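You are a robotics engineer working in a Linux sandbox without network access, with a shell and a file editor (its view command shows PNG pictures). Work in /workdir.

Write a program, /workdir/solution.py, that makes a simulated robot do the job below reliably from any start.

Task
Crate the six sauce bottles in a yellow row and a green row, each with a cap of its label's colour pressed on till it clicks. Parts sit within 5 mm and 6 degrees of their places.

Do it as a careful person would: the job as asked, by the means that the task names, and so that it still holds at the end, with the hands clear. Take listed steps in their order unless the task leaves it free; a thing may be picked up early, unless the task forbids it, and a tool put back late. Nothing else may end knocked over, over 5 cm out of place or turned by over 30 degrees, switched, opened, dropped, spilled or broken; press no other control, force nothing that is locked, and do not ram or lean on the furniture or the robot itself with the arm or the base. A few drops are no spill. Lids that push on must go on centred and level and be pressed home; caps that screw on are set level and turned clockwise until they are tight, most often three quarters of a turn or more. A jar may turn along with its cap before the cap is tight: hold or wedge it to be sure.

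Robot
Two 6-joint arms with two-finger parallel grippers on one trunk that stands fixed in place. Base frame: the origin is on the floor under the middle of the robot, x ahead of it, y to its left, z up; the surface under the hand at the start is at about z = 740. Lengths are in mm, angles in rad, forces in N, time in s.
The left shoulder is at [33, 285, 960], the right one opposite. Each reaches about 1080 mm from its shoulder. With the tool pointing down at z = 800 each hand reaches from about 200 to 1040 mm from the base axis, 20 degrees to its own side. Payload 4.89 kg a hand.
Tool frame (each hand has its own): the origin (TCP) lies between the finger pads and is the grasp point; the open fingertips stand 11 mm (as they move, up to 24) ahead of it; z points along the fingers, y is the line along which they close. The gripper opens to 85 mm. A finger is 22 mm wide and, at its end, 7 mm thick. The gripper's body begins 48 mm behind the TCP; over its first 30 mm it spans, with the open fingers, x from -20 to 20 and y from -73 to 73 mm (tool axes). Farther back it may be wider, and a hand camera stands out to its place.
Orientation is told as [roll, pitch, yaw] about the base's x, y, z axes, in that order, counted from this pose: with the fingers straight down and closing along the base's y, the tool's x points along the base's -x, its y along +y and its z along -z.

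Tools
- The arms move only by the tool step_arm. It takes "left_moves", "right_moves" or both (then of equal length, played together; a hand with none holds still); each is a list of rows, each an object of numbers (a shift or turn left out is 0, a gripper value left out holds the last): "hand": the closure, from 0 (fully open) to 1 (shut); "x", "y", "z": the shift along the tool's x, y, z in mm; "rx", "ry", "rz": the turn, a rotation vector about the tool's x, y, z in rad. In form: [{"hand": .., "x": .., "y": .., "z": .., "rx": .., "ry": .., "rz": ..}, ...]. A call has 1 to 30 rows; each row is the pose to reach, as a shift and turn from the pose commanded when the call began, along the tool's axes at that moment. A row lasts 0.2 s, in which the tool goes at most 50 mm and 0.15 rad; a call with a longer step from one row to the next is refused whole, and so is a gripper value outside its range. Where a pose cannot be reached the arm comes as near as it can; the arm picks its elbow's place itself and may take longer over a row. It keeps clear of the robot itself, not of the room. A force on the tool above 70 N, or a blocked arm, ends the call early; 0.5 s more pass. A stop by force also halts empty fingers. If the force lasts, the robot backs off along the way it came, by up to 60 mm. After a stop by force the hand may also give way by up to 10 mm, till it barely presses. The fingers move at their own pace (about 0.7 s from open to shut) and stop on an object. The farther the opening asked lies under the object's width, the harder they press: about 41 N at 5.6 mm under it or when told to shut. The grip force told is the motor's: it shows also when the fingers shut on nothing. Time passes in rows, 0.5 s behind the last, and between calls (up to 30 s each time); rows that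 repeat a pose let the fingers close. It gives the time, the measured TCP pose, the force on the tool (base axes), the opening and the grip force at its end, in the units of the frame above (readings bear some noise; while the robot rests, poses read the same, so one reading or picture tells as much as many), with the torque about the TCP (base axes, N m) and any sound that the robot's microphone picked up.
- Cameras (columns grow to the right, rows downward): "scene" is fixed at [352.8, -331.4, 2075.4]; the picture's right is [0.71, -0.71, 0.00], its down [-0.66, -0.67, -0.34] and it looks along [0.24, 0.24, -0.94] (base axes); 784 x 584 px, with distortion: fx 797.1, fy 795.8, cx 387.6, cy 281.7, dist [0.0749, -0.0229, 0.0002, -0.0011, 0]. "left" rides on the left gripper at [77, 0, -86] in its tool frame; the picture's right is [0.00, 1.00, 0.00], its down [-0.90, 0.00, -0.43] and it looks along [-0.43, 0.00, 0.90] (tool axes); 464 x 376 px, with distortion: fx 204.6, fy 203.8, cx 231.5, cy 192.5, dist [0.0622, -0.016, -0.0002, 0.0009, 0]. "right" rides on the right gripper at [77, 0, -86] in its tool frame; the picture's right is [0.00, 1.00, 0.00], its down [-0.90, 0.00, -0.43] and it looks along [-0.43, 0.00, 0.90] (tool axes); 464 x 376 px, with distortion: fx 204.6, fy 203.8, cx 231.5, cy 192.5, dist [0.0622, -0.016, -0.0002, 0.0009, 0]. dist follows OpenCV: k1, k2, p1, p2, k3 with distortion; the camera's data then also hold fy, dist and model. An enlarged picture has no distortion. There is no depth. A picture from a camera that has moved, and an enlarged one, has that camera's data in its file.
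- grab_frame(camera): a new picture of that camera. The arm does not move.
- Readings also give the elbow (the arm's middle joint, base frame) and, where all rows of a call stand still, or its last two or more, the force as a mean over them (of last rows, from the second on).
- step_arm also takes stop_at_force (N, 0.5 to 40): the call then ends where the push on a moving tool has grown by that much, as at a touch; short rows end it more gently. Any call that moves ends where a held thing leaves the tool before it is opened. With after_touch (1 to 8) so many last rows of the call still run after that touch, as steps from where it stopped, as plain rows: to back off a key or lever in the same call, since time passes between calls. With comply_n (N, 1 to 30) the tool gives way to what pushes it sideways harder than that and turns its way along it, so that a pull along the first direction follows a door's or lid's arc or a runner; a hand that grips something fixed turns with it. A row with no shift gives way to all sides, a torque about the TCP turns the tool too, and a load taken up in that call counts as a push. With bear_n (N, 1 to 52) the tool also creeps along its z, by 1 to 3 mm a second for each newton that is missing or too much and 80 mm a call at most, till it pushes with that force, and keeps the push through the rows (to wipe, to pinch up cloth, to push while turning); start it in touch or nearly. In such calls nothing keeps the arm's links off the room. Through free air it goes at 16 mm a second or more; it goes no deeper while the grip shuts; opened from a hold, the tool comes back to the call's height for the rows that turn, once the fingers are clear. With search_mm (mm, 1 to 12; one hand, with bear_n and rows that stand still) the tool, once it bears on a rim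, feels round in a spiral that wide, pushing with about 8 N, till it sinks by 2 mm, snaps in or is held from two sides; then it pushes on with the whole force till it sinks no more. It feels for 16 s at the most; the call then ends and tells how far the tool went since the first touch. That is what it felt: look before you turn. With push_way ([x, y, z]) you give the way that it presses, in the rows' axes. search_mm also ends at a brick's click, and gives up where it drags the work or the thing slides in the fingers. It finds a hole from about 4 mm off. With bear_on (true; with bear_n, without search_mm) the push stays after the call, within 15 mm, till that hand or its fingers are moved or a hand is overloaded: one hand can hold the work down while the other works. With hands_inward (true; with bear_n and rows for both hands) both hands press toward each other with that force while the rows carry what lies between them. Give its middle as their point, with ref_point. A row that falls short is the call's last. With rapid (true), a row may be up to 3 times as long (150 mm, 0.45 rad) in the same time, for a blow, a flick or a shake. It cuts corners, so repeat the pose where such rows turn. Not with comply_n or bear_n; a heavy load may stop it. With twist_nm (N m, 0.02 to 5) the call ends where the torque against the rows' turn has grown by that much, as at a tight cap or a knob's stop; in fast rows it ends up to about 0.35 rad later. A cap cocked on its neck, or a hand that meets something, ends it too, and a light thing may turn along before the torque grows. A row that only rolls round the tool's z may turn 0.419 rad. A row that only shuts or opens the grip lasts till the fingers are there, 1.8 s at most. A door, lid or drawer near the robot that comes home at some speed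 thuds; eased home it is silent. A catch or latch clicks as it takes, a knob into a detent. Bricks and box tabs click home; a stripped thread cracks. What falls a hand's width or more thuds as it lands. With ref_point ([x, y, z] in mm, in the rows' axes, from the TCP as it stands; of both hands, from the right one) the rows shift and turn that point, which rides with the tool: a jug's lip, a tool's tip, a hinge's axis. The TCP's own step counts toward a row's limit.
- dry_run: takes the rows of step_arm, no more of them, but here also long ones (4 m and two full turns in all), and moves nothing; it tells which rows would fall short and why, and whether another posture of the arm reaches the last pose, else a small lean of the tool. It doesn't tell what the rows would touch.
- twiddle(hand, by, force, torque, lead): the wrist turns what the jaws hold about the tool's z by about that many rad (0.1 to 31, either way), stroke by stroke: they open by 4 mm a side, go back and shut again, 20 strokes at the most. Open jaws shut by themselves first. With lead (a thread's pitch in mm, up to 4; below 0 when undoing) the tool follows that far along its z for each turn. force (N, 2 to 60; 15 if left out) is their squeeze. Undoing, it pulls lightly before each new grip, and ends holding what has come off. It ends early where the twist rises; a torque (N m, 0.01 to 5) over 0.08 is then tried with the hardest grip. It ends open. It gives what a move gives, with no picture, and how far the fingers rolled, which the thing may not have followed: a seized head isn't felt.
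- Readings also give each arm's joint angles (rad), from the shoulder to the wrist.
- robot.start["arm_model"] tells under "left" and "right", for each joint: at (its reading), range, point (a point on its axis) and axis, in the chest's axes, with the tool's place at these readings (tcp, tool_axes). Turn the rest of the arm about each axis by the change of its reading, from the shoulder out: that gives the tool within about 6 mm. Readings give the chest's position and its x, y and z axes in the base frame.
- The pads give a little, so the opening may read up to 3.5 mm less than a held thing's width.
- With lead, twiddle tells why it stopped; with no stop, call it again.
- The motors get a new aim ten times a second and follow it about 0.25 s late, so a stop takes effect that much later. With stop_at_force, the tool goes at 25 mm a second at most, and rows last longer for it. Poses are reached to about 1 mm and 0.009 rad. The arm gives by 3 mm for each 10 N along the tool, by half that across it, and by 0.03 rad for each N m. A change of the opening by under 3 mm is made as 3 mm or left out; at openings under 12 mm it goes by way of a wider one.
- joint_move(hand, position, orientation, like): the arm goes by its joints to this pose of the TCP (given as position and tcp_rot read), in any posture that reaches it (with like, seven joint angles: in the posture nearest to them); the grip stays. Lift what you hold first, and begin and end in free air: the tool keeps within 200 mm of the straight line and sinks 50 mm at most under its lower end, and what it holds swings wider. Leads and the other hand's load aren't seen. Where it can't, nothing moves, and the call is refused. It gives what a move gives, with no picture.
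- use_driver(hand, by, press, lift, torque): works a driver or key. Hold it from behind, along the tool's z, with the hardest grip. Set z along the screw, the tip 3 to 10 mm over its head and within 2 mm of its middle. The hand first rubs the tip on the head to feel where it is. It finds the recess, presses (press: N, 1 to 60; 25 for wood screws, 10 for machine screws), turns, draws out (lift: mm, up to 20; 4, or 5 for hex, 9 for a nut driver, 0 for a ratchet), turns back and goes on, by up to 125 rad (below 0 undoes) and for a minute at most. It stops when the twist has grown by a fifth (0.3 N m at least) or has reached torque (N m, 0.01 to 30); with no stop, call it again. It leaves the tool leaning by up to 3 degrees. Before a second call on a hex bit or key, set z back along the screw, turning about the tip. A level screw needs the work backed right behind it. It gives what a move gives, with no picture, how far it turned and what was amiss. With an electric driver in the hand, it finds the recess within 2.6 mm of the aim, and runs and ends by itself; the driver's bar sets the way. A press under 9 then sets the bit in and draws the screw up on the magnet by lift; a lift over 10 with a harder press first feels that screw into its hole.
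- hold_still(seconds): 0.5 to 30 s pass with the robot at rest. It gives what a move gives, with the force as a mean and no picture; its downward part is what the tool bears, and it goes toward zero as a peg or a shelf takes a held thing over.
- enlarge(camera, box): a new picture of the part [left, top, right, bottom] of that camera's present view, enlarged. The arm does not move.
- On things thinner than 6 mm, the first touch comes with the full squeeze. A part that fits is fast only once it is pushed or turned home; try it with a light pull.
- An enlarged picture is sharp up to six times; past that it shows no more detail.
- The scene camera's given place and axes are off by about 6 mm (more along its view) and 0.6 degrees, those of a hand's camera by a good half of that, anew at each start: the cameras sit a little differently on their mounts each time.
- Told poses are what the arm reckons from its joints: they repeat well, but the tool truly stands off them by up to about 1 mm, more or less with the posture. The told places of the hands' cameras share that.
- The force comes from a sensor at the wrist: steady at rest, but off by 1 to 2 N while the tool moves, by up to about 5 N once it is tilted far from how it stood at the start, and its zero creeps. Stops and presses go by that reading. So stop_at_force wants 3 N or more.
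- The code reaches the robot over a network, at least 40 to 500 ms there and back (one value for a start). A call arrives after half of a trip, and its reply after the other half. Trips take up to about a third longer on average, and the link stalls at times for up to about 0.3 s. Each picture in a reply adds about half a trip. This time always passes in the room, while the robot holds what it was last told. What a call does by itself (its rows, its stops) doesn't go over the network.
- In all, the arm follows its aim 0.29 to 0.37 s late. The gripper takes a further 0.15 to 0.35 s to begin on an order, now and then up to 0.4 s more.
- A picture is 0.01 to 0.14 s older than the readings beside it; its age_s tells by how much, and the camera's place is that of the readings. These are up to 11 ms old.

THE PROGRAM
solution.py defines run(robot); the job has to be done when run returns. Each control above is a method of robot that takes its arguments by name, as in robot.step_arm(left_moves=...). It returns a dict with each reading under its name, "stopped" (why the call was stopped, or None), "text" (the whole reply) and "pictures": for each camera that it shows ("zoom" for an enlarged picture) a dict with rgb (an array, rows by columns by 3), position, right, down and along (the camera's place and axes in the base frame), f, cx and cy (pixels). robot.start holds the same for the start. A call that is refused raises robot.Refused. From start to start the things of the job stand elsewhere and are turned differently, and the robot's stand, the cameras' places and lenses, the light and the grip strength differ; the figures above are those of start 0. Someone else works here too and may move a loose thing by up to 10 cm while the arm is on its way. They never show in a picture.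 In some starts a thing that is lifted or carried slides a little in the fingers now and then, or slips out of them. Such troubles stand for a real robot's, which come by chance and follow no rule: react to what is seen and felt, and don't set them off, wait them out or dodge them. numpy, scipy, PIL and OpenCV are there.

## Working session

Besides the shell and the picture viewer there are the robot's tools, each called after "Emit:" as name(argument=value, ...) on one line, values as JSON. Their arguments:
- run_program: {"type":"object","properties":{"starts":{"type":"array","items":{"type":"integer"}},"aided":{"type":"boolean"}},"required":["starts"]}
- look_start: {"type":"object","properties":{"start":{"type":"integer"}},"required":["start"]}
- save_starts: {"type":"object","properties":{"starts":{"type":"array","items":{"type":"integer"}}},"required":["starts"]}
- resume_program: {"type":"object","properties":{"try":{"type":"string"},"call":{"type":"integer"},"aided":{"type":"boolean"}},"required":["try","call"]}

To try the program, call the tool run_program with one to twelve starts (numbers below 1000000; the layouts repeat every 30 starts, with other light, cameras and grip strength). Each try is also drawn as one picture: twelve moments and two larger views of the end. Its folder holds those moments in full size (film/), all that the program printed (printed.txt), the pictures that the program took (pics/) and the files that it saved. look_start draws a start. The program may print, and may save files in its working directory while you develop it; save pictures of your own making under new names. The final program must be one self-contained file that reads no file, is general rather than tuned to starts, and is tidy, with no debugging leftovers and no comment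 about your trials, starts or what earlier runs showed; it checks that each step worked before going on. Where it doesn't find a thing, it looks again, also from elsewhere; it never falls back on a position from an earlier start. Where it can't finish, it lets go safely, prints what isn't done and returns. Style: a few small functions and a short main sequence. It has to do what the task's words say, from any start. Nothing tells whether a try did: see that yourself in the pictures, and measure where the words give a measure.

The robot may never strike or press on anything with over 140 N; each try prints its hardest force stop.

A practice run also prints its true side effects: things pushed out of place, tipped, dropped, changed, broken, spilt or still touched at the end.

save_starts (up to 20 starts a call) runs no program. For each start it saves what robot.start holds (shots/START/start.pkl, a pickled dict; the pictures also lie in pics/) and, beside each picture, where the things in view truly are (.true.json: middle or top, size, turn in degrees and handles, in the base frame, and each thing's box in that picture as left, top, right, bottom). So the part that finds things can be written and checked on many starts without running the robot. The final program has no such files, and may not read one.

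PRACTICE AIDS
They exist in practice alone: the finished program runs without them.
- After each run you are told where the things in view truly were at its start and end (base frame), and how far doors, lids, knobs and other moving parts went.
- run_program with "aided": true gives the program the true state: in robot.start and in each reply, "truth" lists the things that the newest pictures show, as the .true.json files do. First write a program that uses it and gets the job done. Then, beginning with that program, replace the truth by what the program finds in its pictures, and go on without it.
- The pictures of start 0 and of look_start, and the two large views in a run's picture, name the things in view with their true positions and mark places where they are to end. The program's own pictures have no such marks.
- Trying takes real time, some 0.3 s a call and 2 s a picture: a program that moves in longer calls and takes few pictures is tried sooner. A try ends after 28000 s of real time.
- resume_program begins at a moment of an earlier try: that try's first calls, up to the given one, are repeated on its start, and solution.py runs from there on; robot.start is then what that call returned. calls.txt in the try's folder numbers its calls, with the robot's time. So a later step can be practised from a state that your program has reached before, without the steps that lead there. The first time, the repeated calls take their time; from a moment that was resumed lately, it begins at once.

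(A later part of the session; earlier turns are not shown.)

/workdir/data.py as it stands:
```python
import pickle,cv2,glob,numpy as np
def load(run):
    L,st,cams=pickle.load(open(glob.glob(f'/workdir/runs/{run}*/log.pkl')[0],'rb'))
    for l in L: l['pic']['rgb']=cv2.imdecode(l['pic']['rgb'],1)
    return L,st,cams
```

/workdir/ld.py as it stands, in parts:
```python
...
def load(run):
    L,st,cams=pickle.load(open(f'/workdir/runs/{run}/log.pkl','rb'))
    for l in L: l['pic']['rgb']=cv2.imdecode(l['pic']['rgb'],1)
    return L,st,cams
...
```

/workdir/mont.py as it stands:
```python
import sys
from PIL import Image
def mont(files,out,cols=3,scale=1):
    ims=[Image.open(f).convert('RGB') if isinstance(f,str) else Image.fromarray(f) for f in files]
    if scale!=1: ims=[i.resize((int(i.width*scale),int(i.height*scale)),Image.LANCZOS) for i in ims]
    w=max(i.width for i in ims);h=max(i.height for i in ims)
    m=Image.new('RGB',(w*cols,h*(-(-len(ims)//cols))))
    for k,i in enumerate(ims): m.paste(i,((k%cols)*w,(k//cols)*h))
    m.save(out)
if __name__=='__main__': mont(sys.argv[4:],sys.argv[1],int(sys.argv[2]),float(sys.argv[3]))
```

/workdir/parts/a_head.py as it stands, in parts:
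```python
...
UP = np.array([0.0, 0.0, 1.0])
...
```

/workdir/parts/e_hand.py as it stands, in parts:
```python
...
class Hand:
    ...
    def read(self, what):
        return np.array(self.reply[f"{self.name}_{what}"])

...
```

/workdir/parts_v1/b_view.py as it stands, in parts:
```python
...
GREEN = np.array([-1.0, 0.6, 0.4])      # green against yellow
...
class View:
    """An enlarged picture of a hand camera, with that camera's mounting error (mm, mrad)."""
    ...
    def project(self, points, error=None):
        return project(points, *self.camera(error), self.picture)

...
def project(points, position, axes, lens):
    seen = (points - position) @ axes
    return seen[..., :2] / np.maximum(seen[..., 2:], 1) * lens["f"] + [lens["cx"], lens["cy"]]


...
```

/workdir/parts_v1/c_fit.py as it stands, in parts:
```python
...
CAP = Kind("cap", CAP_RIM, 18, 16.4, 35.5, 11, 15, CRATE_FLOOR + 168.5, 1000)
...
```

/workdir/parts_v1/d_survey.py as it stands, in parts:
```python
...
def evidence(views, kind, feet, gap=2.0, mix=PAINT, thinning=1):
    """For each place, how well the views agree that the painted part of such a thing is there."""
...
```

```bash
cd /workdir && python rep.py 012
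```

```text
012_start15 table 0.76/1.4 held 0.69/1.0 neck 0.78/1.4 cap 0.85/1.3 slide -5 tilt 1.2 n6 rate 0.42 rate 0.90 flet 0.41 merit 29 snaps p30,p30,p30,p30,p30,p30 p50:0
012_start17 table 0.77/3.1 held 0.59/1.5 neck 0.90/2.0 cap 0.81/2.4 slide -0 tilt 2.1 n6 rate 0.05 rate 0.77 flet 0.39 merit 34 snaps p30,p30,p30,p30,p30 p50:0
         find_supplies ('INCOMPLETE', [('yb', 832.0, 348.0), ('yb', 800.0, 62.0), ('gb', 818.0, -266.0), ('yb', 578.0, -172.0), ('gb', 626.0, 396.0), ('gb',
         find_supplies ('INCOMPLETE', [('yb', 832.0, 350.0), ('gb', 818.0, -266.0), ('yb', 800.0, 62.0), ('yb', 578.0, -174.0), ('gb', 624.0, 394.0), ('gb',
         find_supplies ('INCOMPLETE', [('yb', 800.0, 62.0), ('gb', 818.0, -266.0), ('yb', 832.0, 348.0), ('yb', 578.0, -174.0), ('gb', 480.0, -30.0), ('gb',
         choose_plan NOPLAN
         find_supplies ('INCOMPLETE', [('gc', 476.0, 94.0)])
         find_supplies ('INCOMPLETE', [('gc', 476.0, 94.0)])
         find_supplies ('INCOMPLETE', [('gc', 476.0, 94.0)])
         choose_plan NOPLAN
      Not done: a cell of the yellow row has no cap.
012_start18 table 0.79/1.0 held 0.59/2.1 neck 0.82/0.8 cap 0.85/1.0 slide -0 tilt 2.9 n6 rate 0.38 rate 0.79 flet 0.41 merit 39 snaps p30,p30,p30,p30,p30,p30 p50:0
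         find_supplies ('INCOMPLETE', [('gb', 826.0, 356.0), ('yb', 768.0, -266.0), ('yb', 596.0, 304.0), ('gb', 652.0, -376.0), ('gb', 584.0, -202.0), ('yb
012_start19 table 0.80/1.9 held 0.65/2.5 neck 0.93/1.3 cap 0.74/1.5 slide 0 tilt 2.5 n6 rate 0.39 rate 0.85 flet 0.39 merit 35 snaps p30,p30,p30,p30,p30,p30 p50:0
         find_supplies ('INCOMPLETE', [('yb', 640.0, 300.0), ('gb', 702.0, -174.0), ('gb', 854.0, 406.0), ('yb', 796.0, 196.0), ('gb', 564.0, -152.0), ('yb'
012_start21 table 0.78/1.3 held 0.71/1.9 neck 0.91/1.1 cap 0.73/1.0 slide -0 tilt 2.0 n6 rate 0.44 rate 0.89 flet 0.46 merit 32 snaps p30,p30,p30,p30,p30,p30 p50:0
012_start22 table 0.00/61.3 held 0.58/1.5 neck 0.82/1.3 cap 0.82/1.3 slide -0 tilt 1.7 n6 rate 0.21 rate 0.93 flet 0.38 merit 36 snaps p30,p30,p30,p30,p30,p30 p50:0
      Setback with a green cap: it has moved.
012_start23 table 0.82/2.2 held 0.72/3.3 neck 0.84/2.7 cap 0.79/2.1 slide -0 tilt 2.1 n6 rate 0.33 rate 0.93 flet 0.41 merit 36 snaps p30,p30,p30,p30,p30,p30 p50:0
      Setback with a green cap: it is not in the fingers.
012_start24 table 0.84/1.5 held 0.59/3.1 neck 0.80/1.7 cap 0.89/1.8 slide 0 tilt 2.1 n6 rate 0.42 rate 0.92 flet 0.38 merit 32 snaps p30,p30,p30,p30,p30,p30 p50:0
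012_start25 table 0.79/1.3 held 0.52/2.1 neck 0.55/1.1 cap 0.82/1.5 slide -0 tilt 1.7 n6 rate 0.46 rate 0.95 flet 0.44 merit 36 snaps p30,p30,p30,p30,p30,p30 p50:0
012_start26 table 0.02/48.3 held 0.42/1.9 neck 0.94/1.4 cap 0.79/1.4 slide -2 tilt 1.8 n6 rate 0.08 rate 0.85 flet 0.31 merit 35 snaps p30,p30,p30,p30,p30 p50:0
      Setback with a green cap: it has moved.
          carry l 446.3 [ 554.9   20.9 1000.8] [-0.004  0.004 -0.625] F [ 0.3  0.5 -0.3] o 0.0 1.5  stopped in row 6 (left hand): the held thing left  thud
      Setback with a yellow cap: the left hand did not get where it was sent.
      Setback with a yellow cap: it does not go over the mouth.
      Setback with a yellow cap: it does not go over the mouth.
      Setback with a yellow cap: it does not go over the mouth.
      Setback with a yellow cap: it does not go over the mouth.
      Setback with a yellow cap: it does not go over the mouth.
      Setback with a yellow cap: it does not go over the mouth.
      Setback with a yellow cap: it does not go over the mouth.
      Setback with a yellow cap: it does not go over the mouth.
      Setback with a yellow cap: it does not go over the mouth.
      Setback with a yellow cap: it does not go over the mouth.
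      Not done: a cell of the yellow row has no cap.
012_start27 table 0.72/1.6 held 0.68/2.7 neck 0.86/1.7 cap 0.76/1.4 slide -1 tilt 2.1 n6 rate 0.37 rate 0.89 flet 0.41 merit 35 snaps p30,p30,p30,p30,p30,p30 p50:0
012_start28 table 0.76/1.4 held 0.57/1.6 neck 0.77/1.4 cap 0.81/2.0 slide -8 tilt 1.2 n6 rate 0.46 rate 0.91 flet 0.41 merit 36 snaps p30,p30,p30,p30,p30,p30 p50:0
```

```bash
cd /workdir && grep -n "find_supplies\|find_crate\|fit_crate\|calibrate" runs/012_start17/printed.txt | cut -c1-330; echo; grep -n -B14 -A50 "thud" runs/012_start26/printed.txt | cut -c1-230; echo; grep -n -B14 -A8 "Setback" runs/012_start23/printed.txt | cut -c1-230; cat ld.py ev_survey.py
```

```text
1:   find_crate 0.81 [675.    -6.    -1.52] [([675.0, -4.0, 781.0], -87.0)]
7:   calibrate 0.77 [675.35  -2.23  -1.52   3.97   0.4    1.86   1.1   -2.24   8.11] [([675.0, -4.0, 781.0], -87.0)]
13:   calibrate 0.89 [674.81  -5.09  -1.51  -0.03  -0.48   4.92  -1.26   4.55  -7.27] [([675.0, -4.0, 781.0], -87.0)]
15:   find_supplies ('INCOMPLETE', [('yb', 832.0, 348.0), ('yb', 800.0, 62.0), ('gb', 818.0, -266.0), ('yb', 578.0, -172.0), ('gb', 626.0, 396.0), ('gb', 480.0, -30.0), ('gc', 574.0, 318.0), ('yc', 700.0, 222.0), ('gc', 540.0, 158.0), ('gc', 478.0, 192.0), ('gc', 476.0, 94.0), ('gc', 470.0, -128.0)])
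17:   find_crate 0.89 [672.    -3.    -1.52] [([675.0, -4.0, 781.0], -87.0)]
18:   fit_crate 0.24 [674.13  -5.1   -1.51] [([675.0, -4.0, 781.0], -87.0)]
19:   fit_crate 0.24 [674.13  -5.02  -1.51] [([675.0, -4.0, 781.0], -87.0)]
20:   find_supplies ('INCOMPLETE', [('yb', 832.0, 350.0), ('gb', 818.0, -266.0), ('yb', 800.0, 62.0), ('yb', 578.0, -174.0), ('gb', 624.0, 394.0), ('gb', 480.0, -30.0), ('gc', 574.0, 318.0), ('gc', 540.0, 158.0), ('yc', 700.0, 222.0), ('gc', 478.0, 194.0), ('gc', 476.0, 94.0), ('gc', 470.0, -130.0)])
23:   find_crate 0.92 [672.    -3.    -1.52] [([675.0, -4.0, 781.0], -87.0)]
24:   fit_crate 0.21 [674.12  -4.88  -1.51] [([675.0, -4.0, 781.0], -87.0)]
25:   fit_crate 0.22 [674.1   -4.73  -1.51] [([675.0, -4.0, 781.0], -87.0)]
26:   find_supplies ('INCOMPLETE', [('yb', 800.0, 62.0), ('gb', 818.0, -266.0), ('yb', 832.0, 348.0), ('yb', 578.0, -174.0), ('gb', 480.0, -30.0), ('gb', 624.0, 394.0), ('gc', 574.0, 318.0), ('yc', 700.0, 222.0), ('gc', 540.0, 158.0), ('gc', 476.0, 194.0), ('gc', 476.0, 94.0), ('yc', 468.0, -130.0)])
39:   fit_crate 0.76 [676.12  -1.66  -1.52] [([675.0, -4.0, 781.0], -87.0)]
60:   fit_crate 0.64 [674.91  -5.15  -1.51] [([675.0, -4.0, 781.0], -87.0)]
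81:   fit_crate 0.46 [674.96  -1.44  -1.52] [([675.0, -4.0, 781.0], -87.0)]
173:   fit_crate 0.55 [675.96  -1.78  -1.52] [([675.0, -4.0, 781.0], -87.0)]
194:   fit_crate 0.46 [674.81  -5.27  -1.51] [([675.0, -4.0, 781.0], -87.0)]
215:   fit_crate 0.29 [675.16  -2.26  -1.52] [([675.0, -4.0, 781.0], -87.0)]
275:   find_crate 0.30 [672.    -3.    -1.52] [([675.0, -4.0, 781.0], -87.0)]
276:   fit_crate 0.05 [674.17  -1.42  -1.51] [([675.0, -4.0, 781.0], -87.0)]
277:   fit_crate 0.06 [674.19  -2.79  -1.51] [([675.0, -4.0, 781.0], -87.0)]
278:   find_supplies ('INCOMPLETE', [('gc', 476.0, 94.0)])
281:   find_crate 0.30 [609.    -6.    -1.52] [([675.0, -4.0, 781.0], -87.0)]
282:   fit_crate 0.05 [674.19  -1.52  -1.51] [([675.0, -4.0, 781.0], -87.0)]
283:   fit_crate 0.10 [608.8   -7.51  -1.51] [([675.0, -4.0, 781.0], -87.0)]
284:   find_supplies ('INCOMPLETE', [('gc', 476.0, 94.0)])
287:   find_crate 0.32 [609.    -6.    -1.52] [([675.0, -4.0, 781.0], -87.0)]
288:   fit_crate 0.10 [609.31  -8.04  -1.52] [([675.0, -4.0, 781.0], -87.0)]
289:   fit_crate 0.10 [609.24  -6.43  -1.52] [([675.0, -4.0, 781.0], -87.0)]
290:   find_supplies ('INCOMPLETE', [('gc', 476.0, 94.0)])

227-    let_go r 423.5 [ 596.5 -117.8  982.2] [-0.002 -0.142  0.779] F [ 0.4 -0.3 -0.7] o 50.0 0.0   
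228-   locate #87 0.94 [ 597.8 -116.7  748. ] true [597.0, -117.0, 838.0] [748.0, 928.0] tilt 0 err [0.8 0.3]
229-    fill r 424.8 [ 596.1 -118.  1000.7] [-0.002 -0.142  0.779] F [ 0.4 -0.2 -0.7] o 50.0 0.1   
230-   choose_plan PLAN yellow cap [474. 162.] -> [597.3  15.9 916.5] left merit 38 lean 0.00 yaws -0.56 -0.64
231-    park r 428.9 [ 400.2 -399.3 1151. ] [-0.002  0.002  0.002] F [0.4 0.2 0. ] o 50.0 0.0   
232-    pick l 432.1 [474.3 161.8 999.5] [ 0.003  0.    -0.558] F [0.2 0.  0. ] o 50.0 0.1   
233-    pick l 433.1 [474.4 161.9 999.6] [ 0.003  0.    -0.558] F [0.6 0.3 0.1] o 50.0 0.0   
234-   locate #88 0.91 [476.  162.1 740. ] true [476.0, 161.0, 748.0] [740.0, 756.0] tilt 0 err [-0.   1.1]
235-    pick l 435.6 [475.3 161.8 811.3] [ 0.003  0.    -0.558] F [ 0.6  0.1 -0.6] o 50.0 0.0   
236-   locate #89 0.96 [475.7 161.4 740. ] true [476.0, 161.0, 748.0] [740.0, 756.0] tilt 0 err [-0.3  0.4]
237-    pick l 438.7 [476.3 161.7 766.1] [ 0.003  0.    -0.558] F [-0.1  0.1 -0.1] o 50.0 0.1   
238-    pick l 440.9 [476.2 161.7 766.2] [ 0.003  0.    -0.558] F [ 0.   0.1 -0.1] o 35.5 36.1   
239-    carry l 442.2 [476.3 161.9 795.9] [ 0.003  0.    -0.558] F [ 0.7  0.2 -1.1] o 35.5 36.0   
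240-    carry l 444.6 [475.9 162.2 999.6] [ 0.003  0.    -0.558] F [ 0.4  0.4 -0.9] o 35.5 36.0   
241:    carry l 446.3 [ 554.9   20.9 1000.8] [-0.004  0.004 -0.625] F [ 0.3  0.5 -0.3] o 0.0 1.5  stopped in row 6 (left hand): the held thing left  thud
242-Setback with a yellow cap: the left hand did not get where it was sent.
243-    free_hand l 448.5 [ 555.4   21.  1000.5] [-0.004  0.002 -0.625] F [ 0.2  0.2 -0.5] o 50.3 0.1   
244-    park l 453.1 [ 399.9  399.2 1150.8] [ 0.    -0.002 -0.002] F [ 0.3 -0.9 -0.6] o 50.3 0.0   
245-   find_crate 0.27 [627.   -48.    -1.57] [([630.0, -50.0, 781.0], -90.0)]
246-   fit_crate 0.10 [629.76 -49.78  -1.57] [([630.0, -50.0, 781.0], -90.0)]
247-   fit_crate 0.10 [629.71 -49.58  -1.57] [([630.0, -50.0, 781.0], -90.0)]
248-   find_supplies (Counter(), [('yc', 596.0, 184.0), ('yc', 506.0, -18.0), ('yc', 582.0, 114.0)])
249-   choose_plan PLAN yellow cap [596. 184.] -> [597.3  15.9 916.5] left merit 36 lean 0.00 yaws -0.94 -0.64
250-    park r 473.1 [ 399.8 -400.3 1150.8] [0. 0. 0.] F [0.1 0.3 0.2] o 50.0 0.1   
251-    pick l 476.1 [ 596.1  184.1 1000.4] [ 0.     0.    -0.935] F [-0.5  0.4 -0.4] o 50.3 0.0   
252-    pick l 477.1 [596.1 184.  999.9] [ 0.     0.    -0.934] F [-0.3  0.4 -0.4] o 50.3 0.2   
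253-   locate #106 0.93 [597.4 183.4 740. ] true [598.0, 182.0, 748.0] [740.0, 756.0] tilt 0 err [-0.6  1.4]
254-    pick l 479.7 [597.  183.8 811.3] [ 0.     0.    -0.934] F [ 0.5 -0.2 -1.2] o 50.3 0.1   
255-   locate #107 0.98 [597.1 182.9 740. ] true [598.0, 182.0, 748.0] [740.0, 756.0] tilt 0 err [-0.9  0.9]
256-    pick l 482.7 [596.6 183.3 766.1] [ 0.     0.    -0.934] F [ 0.3 -0.6 -0.9] o 50.3 0.1   
257-    pick l 484.3 [596.6 183.3 766.2] [ 0.     0.    -0.934] F [-0.1 -0.2 -0.8] o 35.5 37.0   
258-    carry l 485.6 [596.7 183.2 796.2] [ 0.     0.    -0.934] F [ 0.2  0.4 -1.7] o 35.5 37.1   
259-    carry l 488.0 [596.9 182.3 999.9] [ 0.     0.    -0.934] F [ 0.  -0.1 -1.6] o 35.5 36.4   
260-    carry l 490.4 [596.1  16.  999.5] [-0.003  0.    -0.653] F [ 0.   0.6 -0.9] o 35.2 36.9   
261-    lower_cap l 491.5 [ 597.7   17.4 1008.3] [-0.003  0.    -0.653] F [ 0.2  0.1 -1.1] o 35.2 37.0   
262-   locate #108 0.99 [596.5  17.6 748. ] true [597.0, 17.0, 838.0] [748.0, 928.0] tilt 0 err [-0.5  0.6]
263-    lower_cap l 493.0 [595.3  17.4 966.5] [-0.003  0.    -0.655] F [-0.1  0.  -0.7] o 35.2 36.5   
264-    lower_cap l 495.9 [596.1  17.6 942.2] [-0.004  0.    -0.653] F [0.7 0.6 0.1] o 35.2 36.7  stopped in row 11 (left hand): the force on the to 
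265-    let_go l 497.3 [596.   17.6 942.2] [-0.004  0.    -0.653] F [-0.1 -0.4 -1.3] o 50.3 0.1   
266-    let_go l 498.5 [595.7  17.5 991.8] [-0.004  0.    -0.653] F [ 0.2  0.4 -1.6] o 50.3 0.0   
267-   locate #109 0.79 [596.3  17.4 916.5] true [596.0, 16.0, 925.0] [916.0, 933.0] tilt 0 err [0.3 1.4]
268-    press_cap l 500.7 [595.7  17.4 991.8] [-0.004  0.    -0.649] F [-0.2  0.4 -1.5] o 0.0 28.3   
269-    press_cap l 501.7 [595.6  17.3 965.5] [-0.004  0.    -0.649] F [-0.1 -0.2 -0.3] o 0.0 29.2   
270-    press_cap l 504.3 [596.5  17.2 956.3] [-0.004  0.    -0.649] F [0.4 0.5 1.2] o 0.0 26.7  stopped in row 10 (left hand): the force on the to 
271-    press_cap l 506.5 [597.2  17.3 954.7] [ 0.    -0.006 -0.649] F [-2.9  3.9 30.6] o 0.0 26.4 30  snap
272-    press_cap l 507.9 [ 596.5   17.2 1005.3] [-0.003  0.    -0.649] F [ 0.5  0.1 -1.2] o 0.0 28.2   
273-   locate #110 0.85 [596.   17.7 916.5] true [597.0, 17.0, 923.0] [915.0, 932.0] tilt 0 err [-1.   0.7]
274-   choose_plan PLAN yellow cap [582. 114.] -> [597.6 -50.1 916.5] left merit 35 lean 0.07 yaws -1.32 -0.72
275-    pick l 511.0 [ 582.   114.9 1000.4] [ 0.    -0.066 -1.318] F [-0.1 -0.3 -1.4] o 0.0 27.6   
276-    pick l 512.8 [ 582.   115.3 1000. ] [ 0.    -0.065 -1.316] F [-0.1 -0.4 -1.3] o 49.6 0.2   
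277-   locate #111 0.90 [585. 112. 740.] true [585.0, 110.0, 748.0] [740.0, 756.0] tilt 0 err [-0.  2.]
278-    pick l 515.2 [584.5 112.8 810.9] [ 0.    -0.065 -1.316] F [ 0.4  0.4 -0.4] o 49.6 0.0   
279-   locate #112 0.97 [584.6 111.1 740. ] true [585.0, 110.0, 748.0] [740.0, 756.0] tilt 0 err [-0.4  1.1]
280-    pick l 518.3 [585.4 112.1 766.5] [ 0.    -0.065 -1.316] F [ 0.   0.3 -0.6] o 49.6 0.1   
281-    pick l 520.9 [585.4 112.2 766.8] [ 0.    -0.065 -1.316] F [ 0.3  0.  -0.5] o 35.2 36.7   
282-    carry l 522.2 [584.6 112.4 796.5] [ 0.    -0.065 -1.316] F [-0.2  0.3 -1.2] o 35.2 36.7   
283-    carry l 524.7 [584.4 112.6 999.7] [ 0.    -0.065 -1.316] F [ 0.6  0.  -1.7] o 35.2 36.2   
284-    carry l 526.9 [ 596.7  -49.9 1000. ] [ 0.    -0.067 -0.723] F [ 0.2  0.1 -1.1] o 35.2 36.6   
285-    lower_cap l 527.9 [ 596.9  -48.9 1008.7] [ 0.    -0.068 -0.723] F [ 0.3  0.  -1.1] o 35.2 36.9   
286-   locate #113 0.99 [597.7 -48.3 748. ] true [597.0, -49.0, 838.0] [748.0, 928.0] tilt 0 err [0.7 0.7]
287-    lower_cap l 529.4 [597.6 -48.2 966.9] [ 0.    -0.068 -0.723] F [ 1.1 -0.2 -0.7] o 35.2 36.9   
288-    lower_cap l 532.3 [597.7 -48.2 942.8] [ 0.    -0.066 -0.722] F [ 0.   0.  -0.3] o 35.2 37.0  stopped in row 11 (left hand): the force on the to 
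289-    let_go l 533.9 [597.7 -48.1 942.8] [ 0.    -0.066 -0.722] F [ 0.2 -0.2 -0.8] o 50.0 0.1   
290-    let_go l 535.2 [597.6 -48.  993. ] [ 0.    -0.068 -0.722] F [ 0.5  0.1 -1.9] o 50.0 0.1   
291-   locate #114 0.91 [597.8 -48.8 916.5] true [598.0, -50.0, 925.0] [916.0, 933.0] tilt 0 err [-0.2  1.2]

72-    lower_bottle l 151.8 [720.6 -72.2 930.5] [ 0.002 -0.145 -1.164] F [ 0.9 -0.3 -3.1] o 26.9 37.9  stopped in row 4 (left hand): the force on the too 
73-    let_go l 153.4 [720.3 -71.7 930.6] [ 0.002 -0.14  -1.164] F [-0.1  0.6 -0.9] o 50.0 0.0   
74-    let_go l 154.5 [720.5 -71.8 980.8] [ 0.002 -0.14  -1.164] F [0.1 0.9 0. ] o 50.0 0.0   
75-   locate #38 0.92 [722.2 -75.4 748. ] true [721.0, -73.0, 838.0] [748.0, 928.0] tilt 0 err [ 1.2 -2.4]
76-    fill l 155.7 [720.6 -72.  999.1] [ 0.002 -0.14  -1.164] F [-1.   0.8 -0.7] o 50.0 0.1   
77-   choose_plan PLAN green cap [ 480. -224.] -> [725.9  56.5 916.5] right merit 41 lean 0.00 yaws 0.44 0.88
78-    park l 161.3 [ 400.4  401.1 1150.6] [-0.002  0.002 -0.005] F [-0.5  0.6 -0.5] o 50.0 0.0   
79-    pick r 163.8 [ 479.9 -224.3  999.5] [-0.002  0.     0.44 ] F [0.2 0.4 0.9] o 50.4 0.0   
80-    pick r 164.8 [ 480.  -224.5  999.6] [-0.002  0.     0.438] F [0.4 0.6 1.3] o 50.4 0.1   
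81-   locate #39 0.97 [ 479.9 -223.1  740. ] true [480.0, -223.0, 748.0] [740.0, 756.0] tilt 0 err [-0.1 -0.1]
82-    pick r 167.1 [ 479.5 -222.1  811.4] [-0.002  0.     0.44 ] F [ 0.  -0.2  1.3] o 50.4 0.1   
83-   locate #40 0.98 [ 480.3 -223.3  740. ] true [480.0, -223.0, 748.0] [740.0, 756.0] tilt 0 err [ 0.3 -0.3]
84-    pick r 169.9 [ 480.4 -223.7  765.4] [-0.002  0.     0.438] F [0.2 0.3 0.8] o 50.4 0.0   
85-    pick r 171.4 [ 480.3 -223.7  765.3] [-0.002  0.     0.44 ] F [0.2 0.3 0.8] o 0.0 30.4   
86:Setback with a green cap: it is not in the fingers.
87-    free_hand r 173.2 [ 480.4 -223.8  765.3] [-0.003  0.     0.44 ] F [0.4 0.5 0.7] o 50.4 0.1   
88-    free_hand r 175.7 [ 480.3 -224.5 1000.6] [-0.003 -0.002  0.44 ] F [-0.1  0.3 -0.7] o 50.4 0.1   
89-    park r 178.3 [ 399.9 -399.5 1149.8] [ 0.004  0.002 -0.002] F [-0.7  0.8  0.4] o 50.4 0.1   
90-   find_crate 0.63 [690.    -9.     1.52] [([691.0, -8.0, 781.0], -92.0)]
91-   fit_crate 0.33 [690.59  -8.22   1.54] [([691.0, -8.0, 781.0], -92.0)]
92-   fit_crate 0.33 [690.58  -8.24   1.54] [([691.0, -8.0, 781.0], -92.0)]
93-   find_supplies (Counter(), [('yb', 586.0, 252.0), ('yb', 798.0, -194.0), ('yb', 500.0, 268.0), ('gc', 582.0, 44.0), ('gc', 460.0, -112.0), ('yc', 490.0, 130.0), ('gc', 522.0, -270.0), ('yc', 544.0, -26.0), ('yc', 626.0, 384.0
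94-   choose_plan PLAN green cap [ 522. -270.] -> [725.9  56.5 916.5] right merit 42 lean 0.00 yaws 0.31 0.88
import sys,time,glob,pickle,os
from data import *
from mont import mont
np.set_printoptions(suppress=True,linewidth=170)
for p in sorted(glob.glob('parts/[a-f]_*.py')): exec(open(p).read())
def runs(args): return [d[5:] for a in args for d in sorted(glob.glob(f'runs/{a}*')) if os.path.exists(d+'/log.pkl')]
def load(run):
    L,st,cams=pickle.load(open(f'/workdir/runs/{run}/log.pkl','rb'))
    for l in L: l['pic']['rgb']=cv2.imdecode(l['pic']['rgb'],1)
    return L,st,cams
def draw(view,ends,k=1.0,col=(0,80,255)):
    im=cv2.resize(view.picture['rgb'],None,fx=k,fy=k,interpolation=cv2.INTER_CUBIC)
    for p in (ends.mean(1)+.5)*k-.5:
        if np.abs(p).max()<3000: cv2.circle(im,tuple(int(v) for v in np.round(p*16)),16,col,-1,cv2.LINE_AA,4)
    return im
def target(l,kind=None):
    t=l['thing']; kind=kind or t['kind']; p=l['pose'][0]
    return min([o for o in l['truth'] if ('cap' if kind=='cap' else 'sauce') in o['name']],key=lambda o:np.linalg.norm(p-[*o['centre'][:2],o['foot_top_z'][1]]),default=None)
def gray(a,k): return np.repeat(np.clip(128+a*k,0,255).astype(np.uint8)[...,None],3,2)
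exec(open('ld.py').read())
cal=pickle.load(open('cal.pkl','rb'))
for run in runs(sys.argv[1:]):
    L,st,c=load(run); S=[l for l in L if "survey" in l["tag"]][:16]
    err={l['hand']:cal[run,l['hand']][3:] if (run,l['hand']) in cal else l['error'] for l in L}
    V=[View(l['pic'],err[l['hand']]) for l in S]
    T={(t['name'],tuple(t['centre'])):t for l in S for t in l['truth']}.values(); t0=time.time(); out=run+' '
    sc=Scene(cells=[Cell(c,(0,0)) for c in ['green','yellow']*3])
    s,p=find_crate([View(l['pic'],np.zeros(6)) for l in S]); sc.crate=p; cr=[t for t in T if 'crate' in t['name']][0]; out+='| cr %.2f %s %d'%(s,(p[:2]-cr['centre'][:2]).round(),(np.degrees(p[2])-cr['yaw']+90)%180-90)
    s,p=find_leaflet(V,sc.crate); sc.leaflet=p; lf=[t for l in L for t in l['truth'] if 'leaf' in t['name']][0]; a=np.radians(lf['yaw']+90)
    out+='| lf %.2f %s %d'%(s,(p[:2]-lf['centre'][:2]+96.5*np.array([np.cos(a),np.sin(a)])).round(),np.degrees(p[2]-a))
    sc.loose=find_supplies(V,sc); out+=" %s "%(not sc.wanted(sc.loose))
    for kind,nm in((CAP,'cap'),(BOTTLE,'sauce')):
        F=[t for t in sc.loose if t.kind is kind]; feet=np.array([[*t.xy,740] for t in F]); e=max(min(distance(t.xy,o['centre']) for o in T if nm in o['name'] and t.colour in o['name']) for t in F)
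        G=GRID[::2,::2].reshape(-1,3); rest=find_loose(V,kind,1,G[sc.gaps(G,sc.loose)>kind.radius-6])
        out+='| %s n%d e%.1f %.2f/%.2f col %.2f '%(kind.name,len(F),e,evidence(V,kind,feet).min(),evidence(V,kind,np.r_[rest[0].xy,740][None])[0] if rest else 0,abs(evidence(V,kind,feet,mix=GREEN)).min())
    print(out,'%.1fs'%(time.time()-t0))
```

```bash
cd /workdir && sed -n '296,330p' runs/012_start26/printed.txt | cut -c1-230; grep -n "find_crate\|fit_crate" runs/012_start26/printed.txt | tail -32 | cut -c1-120; cat mont.py; python ev_survey.py 012 2>&1 | tail -14
```

```text
    press_cap l 545.0 [ 604.5  -54.7 1004.7] [ 0.    -0.067 -0.721] F [ 0.2  0.2 -1.2] o 0.0 27.7   
   locate #115 0.82 [597.2 -48.3 916.5] true [598.0, -49.0, 923.0] [915.0, 932.0] tilt 0 err [-0.8  0.7]
   choose_plan PLAN yellow cap [506. -18.] -> [ 598.  -116.1  916.5] right merit 37 lean 0.14 yaws 0.47 0.78
    park l 550.5 [ 398.1  399.8 1148.1] [-0.005 -0.007  0.   ] F [-0.5 -0.3 -0.5] o 0.0 27.5   
    pick r 555.0 [503.7 -19.3 998.5] [-0.006 -0.134  0.47 ] F [ 0.   0.1 -0.4] o 50.0 0.0   
    pick r 556.0 [503.7 -19.3 998.7] [-0.006 -0.134  0.47 ] F [ 0.1  0.1 -0.3] o 50.0 0.1   
   locate #116 0.97 [508.6 -18.  740. ] true [507.0, -19.0, 748.0] [740.0, 757.0] tilt 180 err [1.6 1. ]
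    pick r 558.5 [507.1 -17.8 811.2] [-0.002 -0.14   0.469] F [ 0.3  0.2 -0.3] o 50.0 0.0   
   locate #117 0.96 [509.1 -17.5 740. ] true [507.0, -19.0, 748.0] [740.0, 757.0] tilt 180 err [2.1 1.5]
    pick r 561.5 [507.4 -18.3 765.9] [-0.002 -0.14   0.469] F [ 0.4 -0.1 -0.3] o 50.0 0.1   
    pick r 563.1 [507.3 -18.3 766. ] [-0.002 -0.14   0.469] F [ 0.5 -0.1 -0.1] o 35.2 37.0   
    carry r 564.3 [507.5 -18.1 796.4] [-0.002 -0.14   0.469] F [ 0.4 -0.1 -1. ] o 35.2 36.7   
    carry r 566.8 [508.6 -18.8 999.4] [-0.002 -0.14   0.469] F [ 0.5 -0.2 -1.4] o 35.2 36.4   
    carry r 568.5 [ 596.8 -116.7 1000. ] [ 0.002 -0.136  0.78 ] F [ 0.4 -0.3 -0.6] o 35.2 37.0   
    lower_cap r 569.5 [ 596.5 -117.6 1007.2] [ 0.002 -0.136  0.778] F [ 0.5 -0.4 -0.4] o 35.2 36.9   
   locate #118 0.95 [ 598.1 -116.5  748. ] true [597.0, -117.0, 838.0] [748.0, 928.0] tilt 0 err [1.1 0.5]
    lower_cap r 571.1 [ 596.4 -117.5  966.5] [ 0.002 -0.136  0.778] F [ 0.4  0.2 -0.1] o 35.2 36.7   
    lower_cap r 573.4 [ 597.2 -117.3  954.2] [ 0.002 -0.136  0.778] F [ 0.2 -0.1  0.8] o 35.2 36.7  stopped in row 8 (right hand): the force on the to 
    cap_bottle r 574.5 [ 596.6 -117.7  969.2] [ 0.002 -0.136  0.778] F [ 0.3 -0.4 -0.5] o 35.2 37.2   
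    lower_cap r 575.7 [ 596.3 -117.5 1007. ] [ 0.002 -0.134  0.778] F [ 0.4  0.1 -0.6] o 35.2 36.5   
   locate #119 0.96 [ 598.  -116.4  748. ] true [597.0, -117.0, 838.0] [748.0, 928.0] tilt 0 err [1.  0.6]
    lower_cap r 577.2 [ 596.9 -117.6  967. ] [ 0.002 -0.136  0.778] F [ 0.7 -0.4 -0.4] o 35.2 37.1   
    lower_cap r 579.5 [ 597.4 -117.2  954.2] [ 0.002 -0.136  0.778] F [0.6 0.1 1.1] o 35.2 36.4  stopped in row 8 (right hand): the force on the to 
    cap_bottle r 580.5 [ 597.2 -117.5  968.7] [ 0.002 -0.136  0.778] F [-0.1 -0.3 -0.6] o 35.2 36.6   
    lower_cap r 581.8 [ 596.7 -117.5 1007.9] [ 0.002 -0.136  0.778] F [ 0.6 -0.2 -0.5] o 35.2 36.4   
   locate #120 0.96 [ 597.9 -116.5  748. ] true [597.0, -117.0, 838.0] [748.0, 928.0] tilt 0 err [0.9 0.5]
    lower_cap r 583.3 [ 596.6 -118.   965.9] [ 0.002 -0.136  0.778] F [ 0.2  0.2 -0.1] o 35.2 36.7   
    lower_cap r 585.6 [ 597.2 -118.1  954.3] [ 0.002 -0.136  0.778] F [0.2 0.1 0.9] o 35.2 36.7  stopped in row 8 (right hand): the force on the to 
    cap_bottle r 586.6 [ 596.4 -118.4  969. ] [ 0.002 -0.134  0.778] F [ 0.1  0.  -0.9] o 35.2 37.3   
Setback with a yellow cap: it does not go over the mouth.
    carry r 587.9 [ 596.8 -118.3  998.9] [ 0.002 -0.136  0.778] F [ 0.5 -0.7 -1.1] o 35.2 36.9   
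    carry r 589.7 [506.9 -17.8 999.4] [-0.005 -0.141  0.476] F [ 0.5 -1.1 -0.7] o 35.2 36.7   
    free_hand r 592.1 [507.  -17.4 794.4] [ 0.    -0.145  0.475] F [ 0.1 -0.2 -0.4] o 34.3 36.5   
    free_hand r 594.3 [506.9 -17.7 767.6] [ 0.    -0.145  0.475] F [ 0.3 -0.6 -0.1] o 34.3 36.6  stopped in row 4 (right hand): the force on the to 
    free_hand r 595.7 [506.9 -17.7 767.6] [ 0.    -0.143  0.474] F [ 0.2 -0.6 -0.1] o 50.3 0.2   
334:   fit_crate 0.10 [630.02 -49.78  -1.57] [([630.0, -50.0, 781.0], -90.0)]
335:   fit_crate 0.10 [629.89 -49.66  -1.57] [([630.0, -50.0, 781.0], -90.0)]
372:   find_crate 0.29 [564.   -51.    -1.57] [([630.0, -50.0, 781.0], -90.0)]
373:   fit_crate 0.10 [629.7  -50.11  -1.57] [([630.0, -50.0, 781.0], -90.0)]
374:   fit_crate 0.09 [564.49 -50.15  -1.57] [([630.0, -50.0, 781.0], -90.0)]
411:   find_crate 0.29 [564.   -48.    -1.57] [([630.0, -50.0, 781.0], -90.0)]
412:   fit_crate 0.11 [629.22 -49.8   -1.57] [([630.0, -50.0, 781.0], -90.0)]
413:   fit_crate 0.13 [564.62 -49.73  -1.57] [([630.0, -50.0, 781.0], -90.0)]
450:   find_crate 0.29 [564.   -48.    -1.57] [([630.0, -50.0, 781.0], -90.0)]
451:   fit_crate 0.08 [629.67 -49.88  -1.57] [([630.0, -50.0, 781.0], -90.0)]
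452:   fit_crate 0.10 [564.23 -49.46  -1.57] [([630.0, -50.0, 781.0], -90.0)]
489:   find_crate 0.25 [627.   -48.    -1.57] [([630.0, -50.0, 781.0], -90.0)]
490:   fit_crate 0.10 [630.   -49.74  -1.57] [([630.0, -50.0, 781.0], -90.0)]
491:   fit_crate 0.10 [629.9  -49.55  -1.57] [([630.0, -50.0, 781.0], -90.0)]
495:   find_crate 0.25 [627.   -48.    -1.57] [([630.0, -50.0, 781.0], -90.0)]
496:   fit_crate 0.10 [629.99 -49.69  -1.57] [([630.0, -50.0, 781.0], -90.0)]
497:   fit_crate 0.10 [629.91 -49.58  -1.57] [([630.0, -50.0, 781.0], -90.0)]
534:   find_crate 0.25 [627.   -48.    -1.57] [([630.0, -50.0, 781.0], -90.0)]
535:   fit_crate 0.10 [629.9  -49.71  -1.57] [([630.0, -50.0, 781.0], -90.0)]
536:   fit_crate 0.10 [629.85 -49.59  -1.57] [([630.0, -50.0, 781.0], -90.0)]
573:   find_crate 0.27 [564.   -51.    -1.57] [([630.0, -50.0, 781.0], -90.0)]
574:   fit_crate 0.11 [629.63 -50.04  -1.57] [([630.0, -50.0, 781.0], -90.0)]
575:   fit_crate 0.09 [564.4  -50.05  -1.57] [([630.0, -50.0, 781.0], -90.0)]
612:   find_crate 0.29 [564.   -48.    -1.57] [([630.0, -50.0, 781.0], -90.0)]
613:   fit_crate 0.11 [629.32 -49.9   -1.57] [([630.0, -50.0, 781.0], -90.0)]
614:   fit_crate 0.12 [564.62 -49.71  -1.57] [([630.0, -50.0, 781.0], -90.0)]
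651:   find_crate 0.28 [564.   -48.    -1.57] [([630.0, -50.0, 781.0], -90.0)]
652:   fit_crate 0.09 [629.54 -49.84  -1.57] [([630.0, -50.0, 781.0], -90.0)]
653:   fit_crate 0.09 [563.97 -49.3   -1.57] [([630.0, -50.0, 781.0], -90.0)]
690:   find_crate 0.24 [627.   -48.    -1.57] [([630.0, -50.0, 781.0], -90.0)]
691:   fit_crate 0.10 [629.99 -49.85  -1.57] [([630.0, -50.0, 781.0], -90.0)]
692:   fit_crate 0.10 [629.88 -49.7   -1.57] [([630.0, -50.0, 781.0], -90.0)]
import sys
from PIL import Image
def mont(files,out,cols=3,scale=1):
    ims=[Image.open(f).convert('RGB') if isinstance(f,str) else Image.fromarray(f) for f in files]
    if scale!=1: ims=[i.resize((int(i.width*scale),int(i.height*scale)),Image.LANCZOS) for i in ims]
    w=max(i.width for i in ims);h=max(i.height for i in ims)
    m=Image.new('RGB',(w*cols,h*(-(-len(ims)//cols))))
    for k,i in enumerate(ims): m.paste(i,((k%cols)*w,(k//cols)*h))
    m.save(out)
if __name__=='__main__': mont(sys.argv[4:],sys.argv[1],int(sys.argv[2]),float(sys.argv[3]))
012_start15 | cr 0.47 [1. 0.] -2| lf 0.41 [3. 2.] 0 True | cap n6 e2.2 0.80/0.00 col 0.80 | bottle n6 e3.2 0.78/0.00 col 0.74  2.4s
012_start17 | cr 0.81 [ 0. -2.] 0| lf 0.39 [ 0. -2.] 0 False | cap n6 e292.7 0.41/0.00 col 0.21 | bottle n6 e4.1 0.74/0.00 col 0.65  2.2s
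012_start18 | cr 0.64 [-3.  0.] 0| lf 0.42 [2. 4.] 0 False | cap n6 e68.0 0.79/0.00 col 0.11 | bottle n6 e2.8 0.66/0.00 col 0.66  2.3s
012_start19 | cr 0.62 [3. 2.] -1| lf 0.39 [2. 3.] 0 False | cap n6 e185.5 0.84/0.00 col 0.01 | bottle n6 e2.2 0.78/0.00 col 0.72  2.4s
012_start21 | cr 0.75 [ 0. -1.] -1| lf 0.46 [3. 1.] 1 True | cap n6 e3.0 0.81/0.00 col 0.73 | bottle n6 e1.4 0.61/0.00 col 0.56  2.5s
012_start22 | cr 0.80 [0. 0.] 1| lf 0.38 [1. 0.] 0 True | cap n6 e2.2 0.85/0.40 col 0.79 | bottle n6 e2.2 0.78/0.00 col 0.77  2.4s
012_start23 | cr 0.81 [ 2. -1.] -1| lf 0.41 [3. 4.] 0 True | cap n6 e3.0 0.76/0.00 col 0.65 | bottle n6 e1.4 0.70/0.00 col 0.62  2.5s
012_start24 | cr 0.67 [-3. -7.] 0| lf 0.38 [2. 3.] 0 True | cap n6 e3.0 0.57/0.00 col 0.62 | bottle n6 e2.8 0.77/0.00 col 0.71  2.4s
012_start25 | cr 0.35 [-7. -6.] 0| lf 0.45 [ 2. -2.] 0 True | cap n6 e3.2 0.69/0.00 col 0.72 | bottle n6 e2.0 0.74/0.00 col 0.69  2.4s
012_start26 | cr 0.75 [ 3. -4.] 0| lf 0.31 [ 3. -1.] 1 True | cap n6 e2.2 0.83/0.00 col 0.68 | bottle n6 e2.2 0.79/0.00 col 0.78  2.6s
012_start27 | cr 0.65 [ 1. -2.] 0| lf 0.41 [ 1. -2.] 0 True | cap n6 e5.0 0.71/0.40 col 0.24 | bottle n6 e3.0 0.65/0.00 col 0.63  2.6s
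012_start28 | cr 0.51 [-10.  -2.] -1| lf 0.42 [ 2. -2.] 0 True | cap n6 e2.8 0.82/0.00 col 0.55 | bottle n6 e2.2 0.69/0.00 col 0.62  2.5s
```

View /workdir/runs/012_start26/film.png

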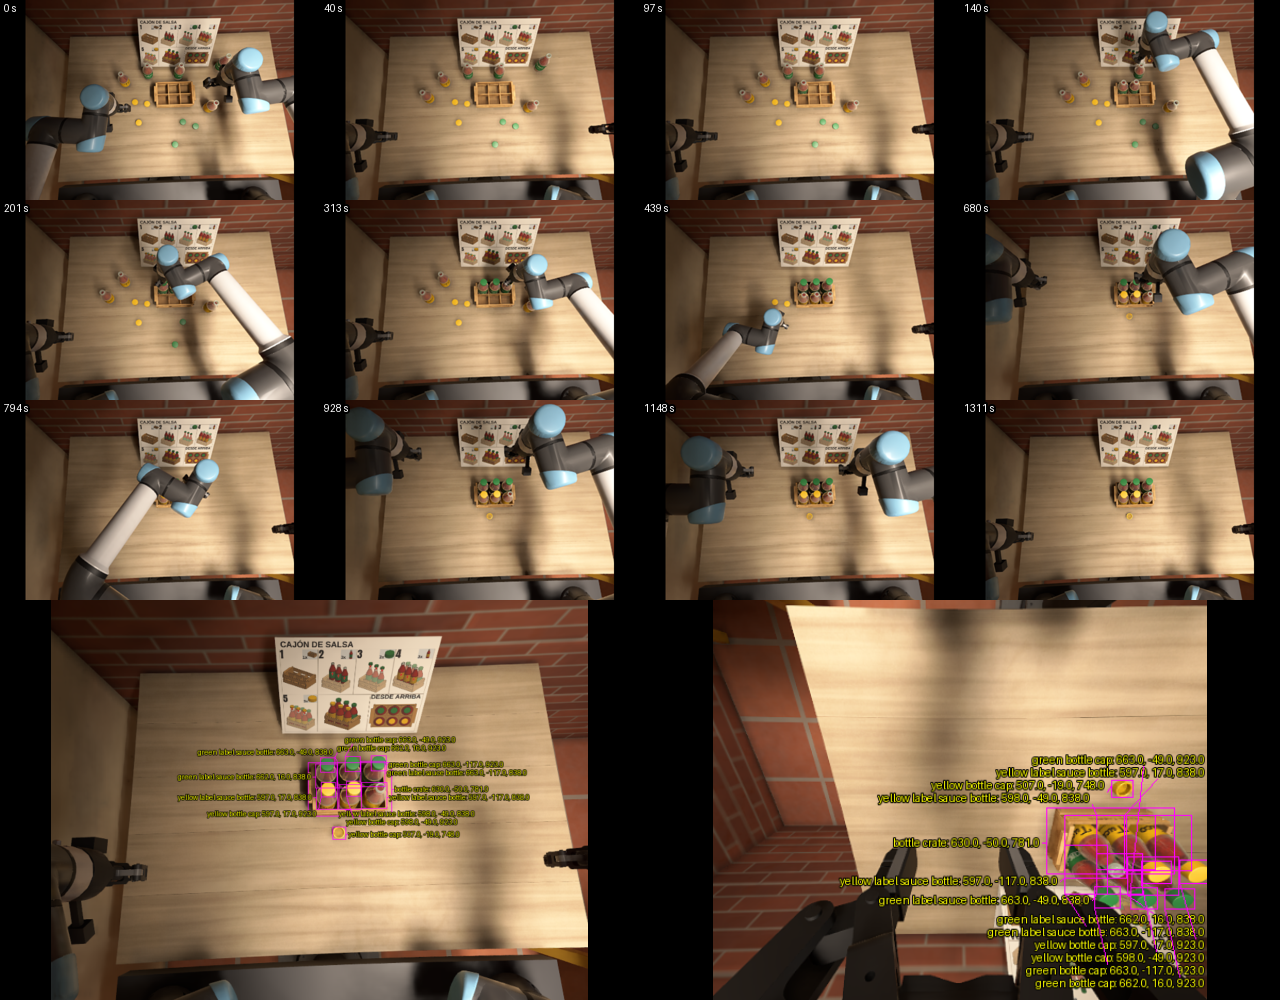

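```bash
cd /workdir && cat > ev_col.py <<'EOF'
exec(open('ld.py').read())
rows=[]
for run in ['012_start17','012_start19','012_start18','011_start16']:
    L,st,c=load(run); S=[l for l in L if "survey" in l["tag"]][:16]
    err={l['hand']:l['error'] for l in L}
    V=[View(l['pic'],err[l['hand']]) for l in S]
    T=list({(t['name'],tuple(t['centre'])):t for l in S for t in l['truth'] if 'cap' in t['name']}.values())
    feet=np.array([[*t['centre'][:2],740] for t in T]); g=evidence(V,CAP,feet,mix=GREEN); print(run,[(t['name'][0],round(x,2)) for t,x in zip(T,g)])
    ys=sorted([(x,i) for i,(t,x) in enumerate(zip(T,g)) if 'yellow' in t['name']],reverse=True)[:1]+sorted([(x,i) for i,(t,x) in enumerate(zip(T,g)) if 'green' in t['name']])[:1]
    for _,i in ys:
        ims=[]
        for v in V:
            p=v.project(feet[i]+8*UP); h,w=v.log.shape[:2]
            if 32<p[0]<w-32 and 32<p[1]<h-32:
                x,y=p.astype(int); ims.append(cv2.resize(v.picture['rgb'][y-32:y+32,x-32:x+32],(128,128),interpolation=cv2.INTER_CUBIC))
        rows+=(ims+[np.zeros((128,128,3),np.uint8)]*9)[:9]
mont(rows,'/tmp/col.png',9)
EOF
python ev_col.py
```

```text
012_start17 [('y', np.float64(-0.78)), ('y', np.float64(0.36)), ('y', np.float64(0.25)), ('g', np.float64(0.84)), ('g', np.float64(0.75)), ('g', np.float64(0.89))]
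012_start19 [('y', np.float64(-0.13)), ('y', np.float64(-0.39)), ('y', np.float64(-0.1)), ('g', np.float64(0.89)), ('g', np.float64(0.85)), ('g', np.float64(0.86))]
012_start18 [('y', np.float64(0.11)), ('y', np.float64(-0.84)), ('y', np.float64(-0.11)), ('g', np.float64(0.95)), ('g', np.float64(0.87)), ('g', np.float64(0.84))]
011_start16 [('y', np.float64(-0.25)), ('y', np.float64(-0.88)), ('y', np.float64(-0.89)), ('g', np.float64(0.78)), ('g', np.float64(0.9)), ('g', np.float64(0.89))]
```

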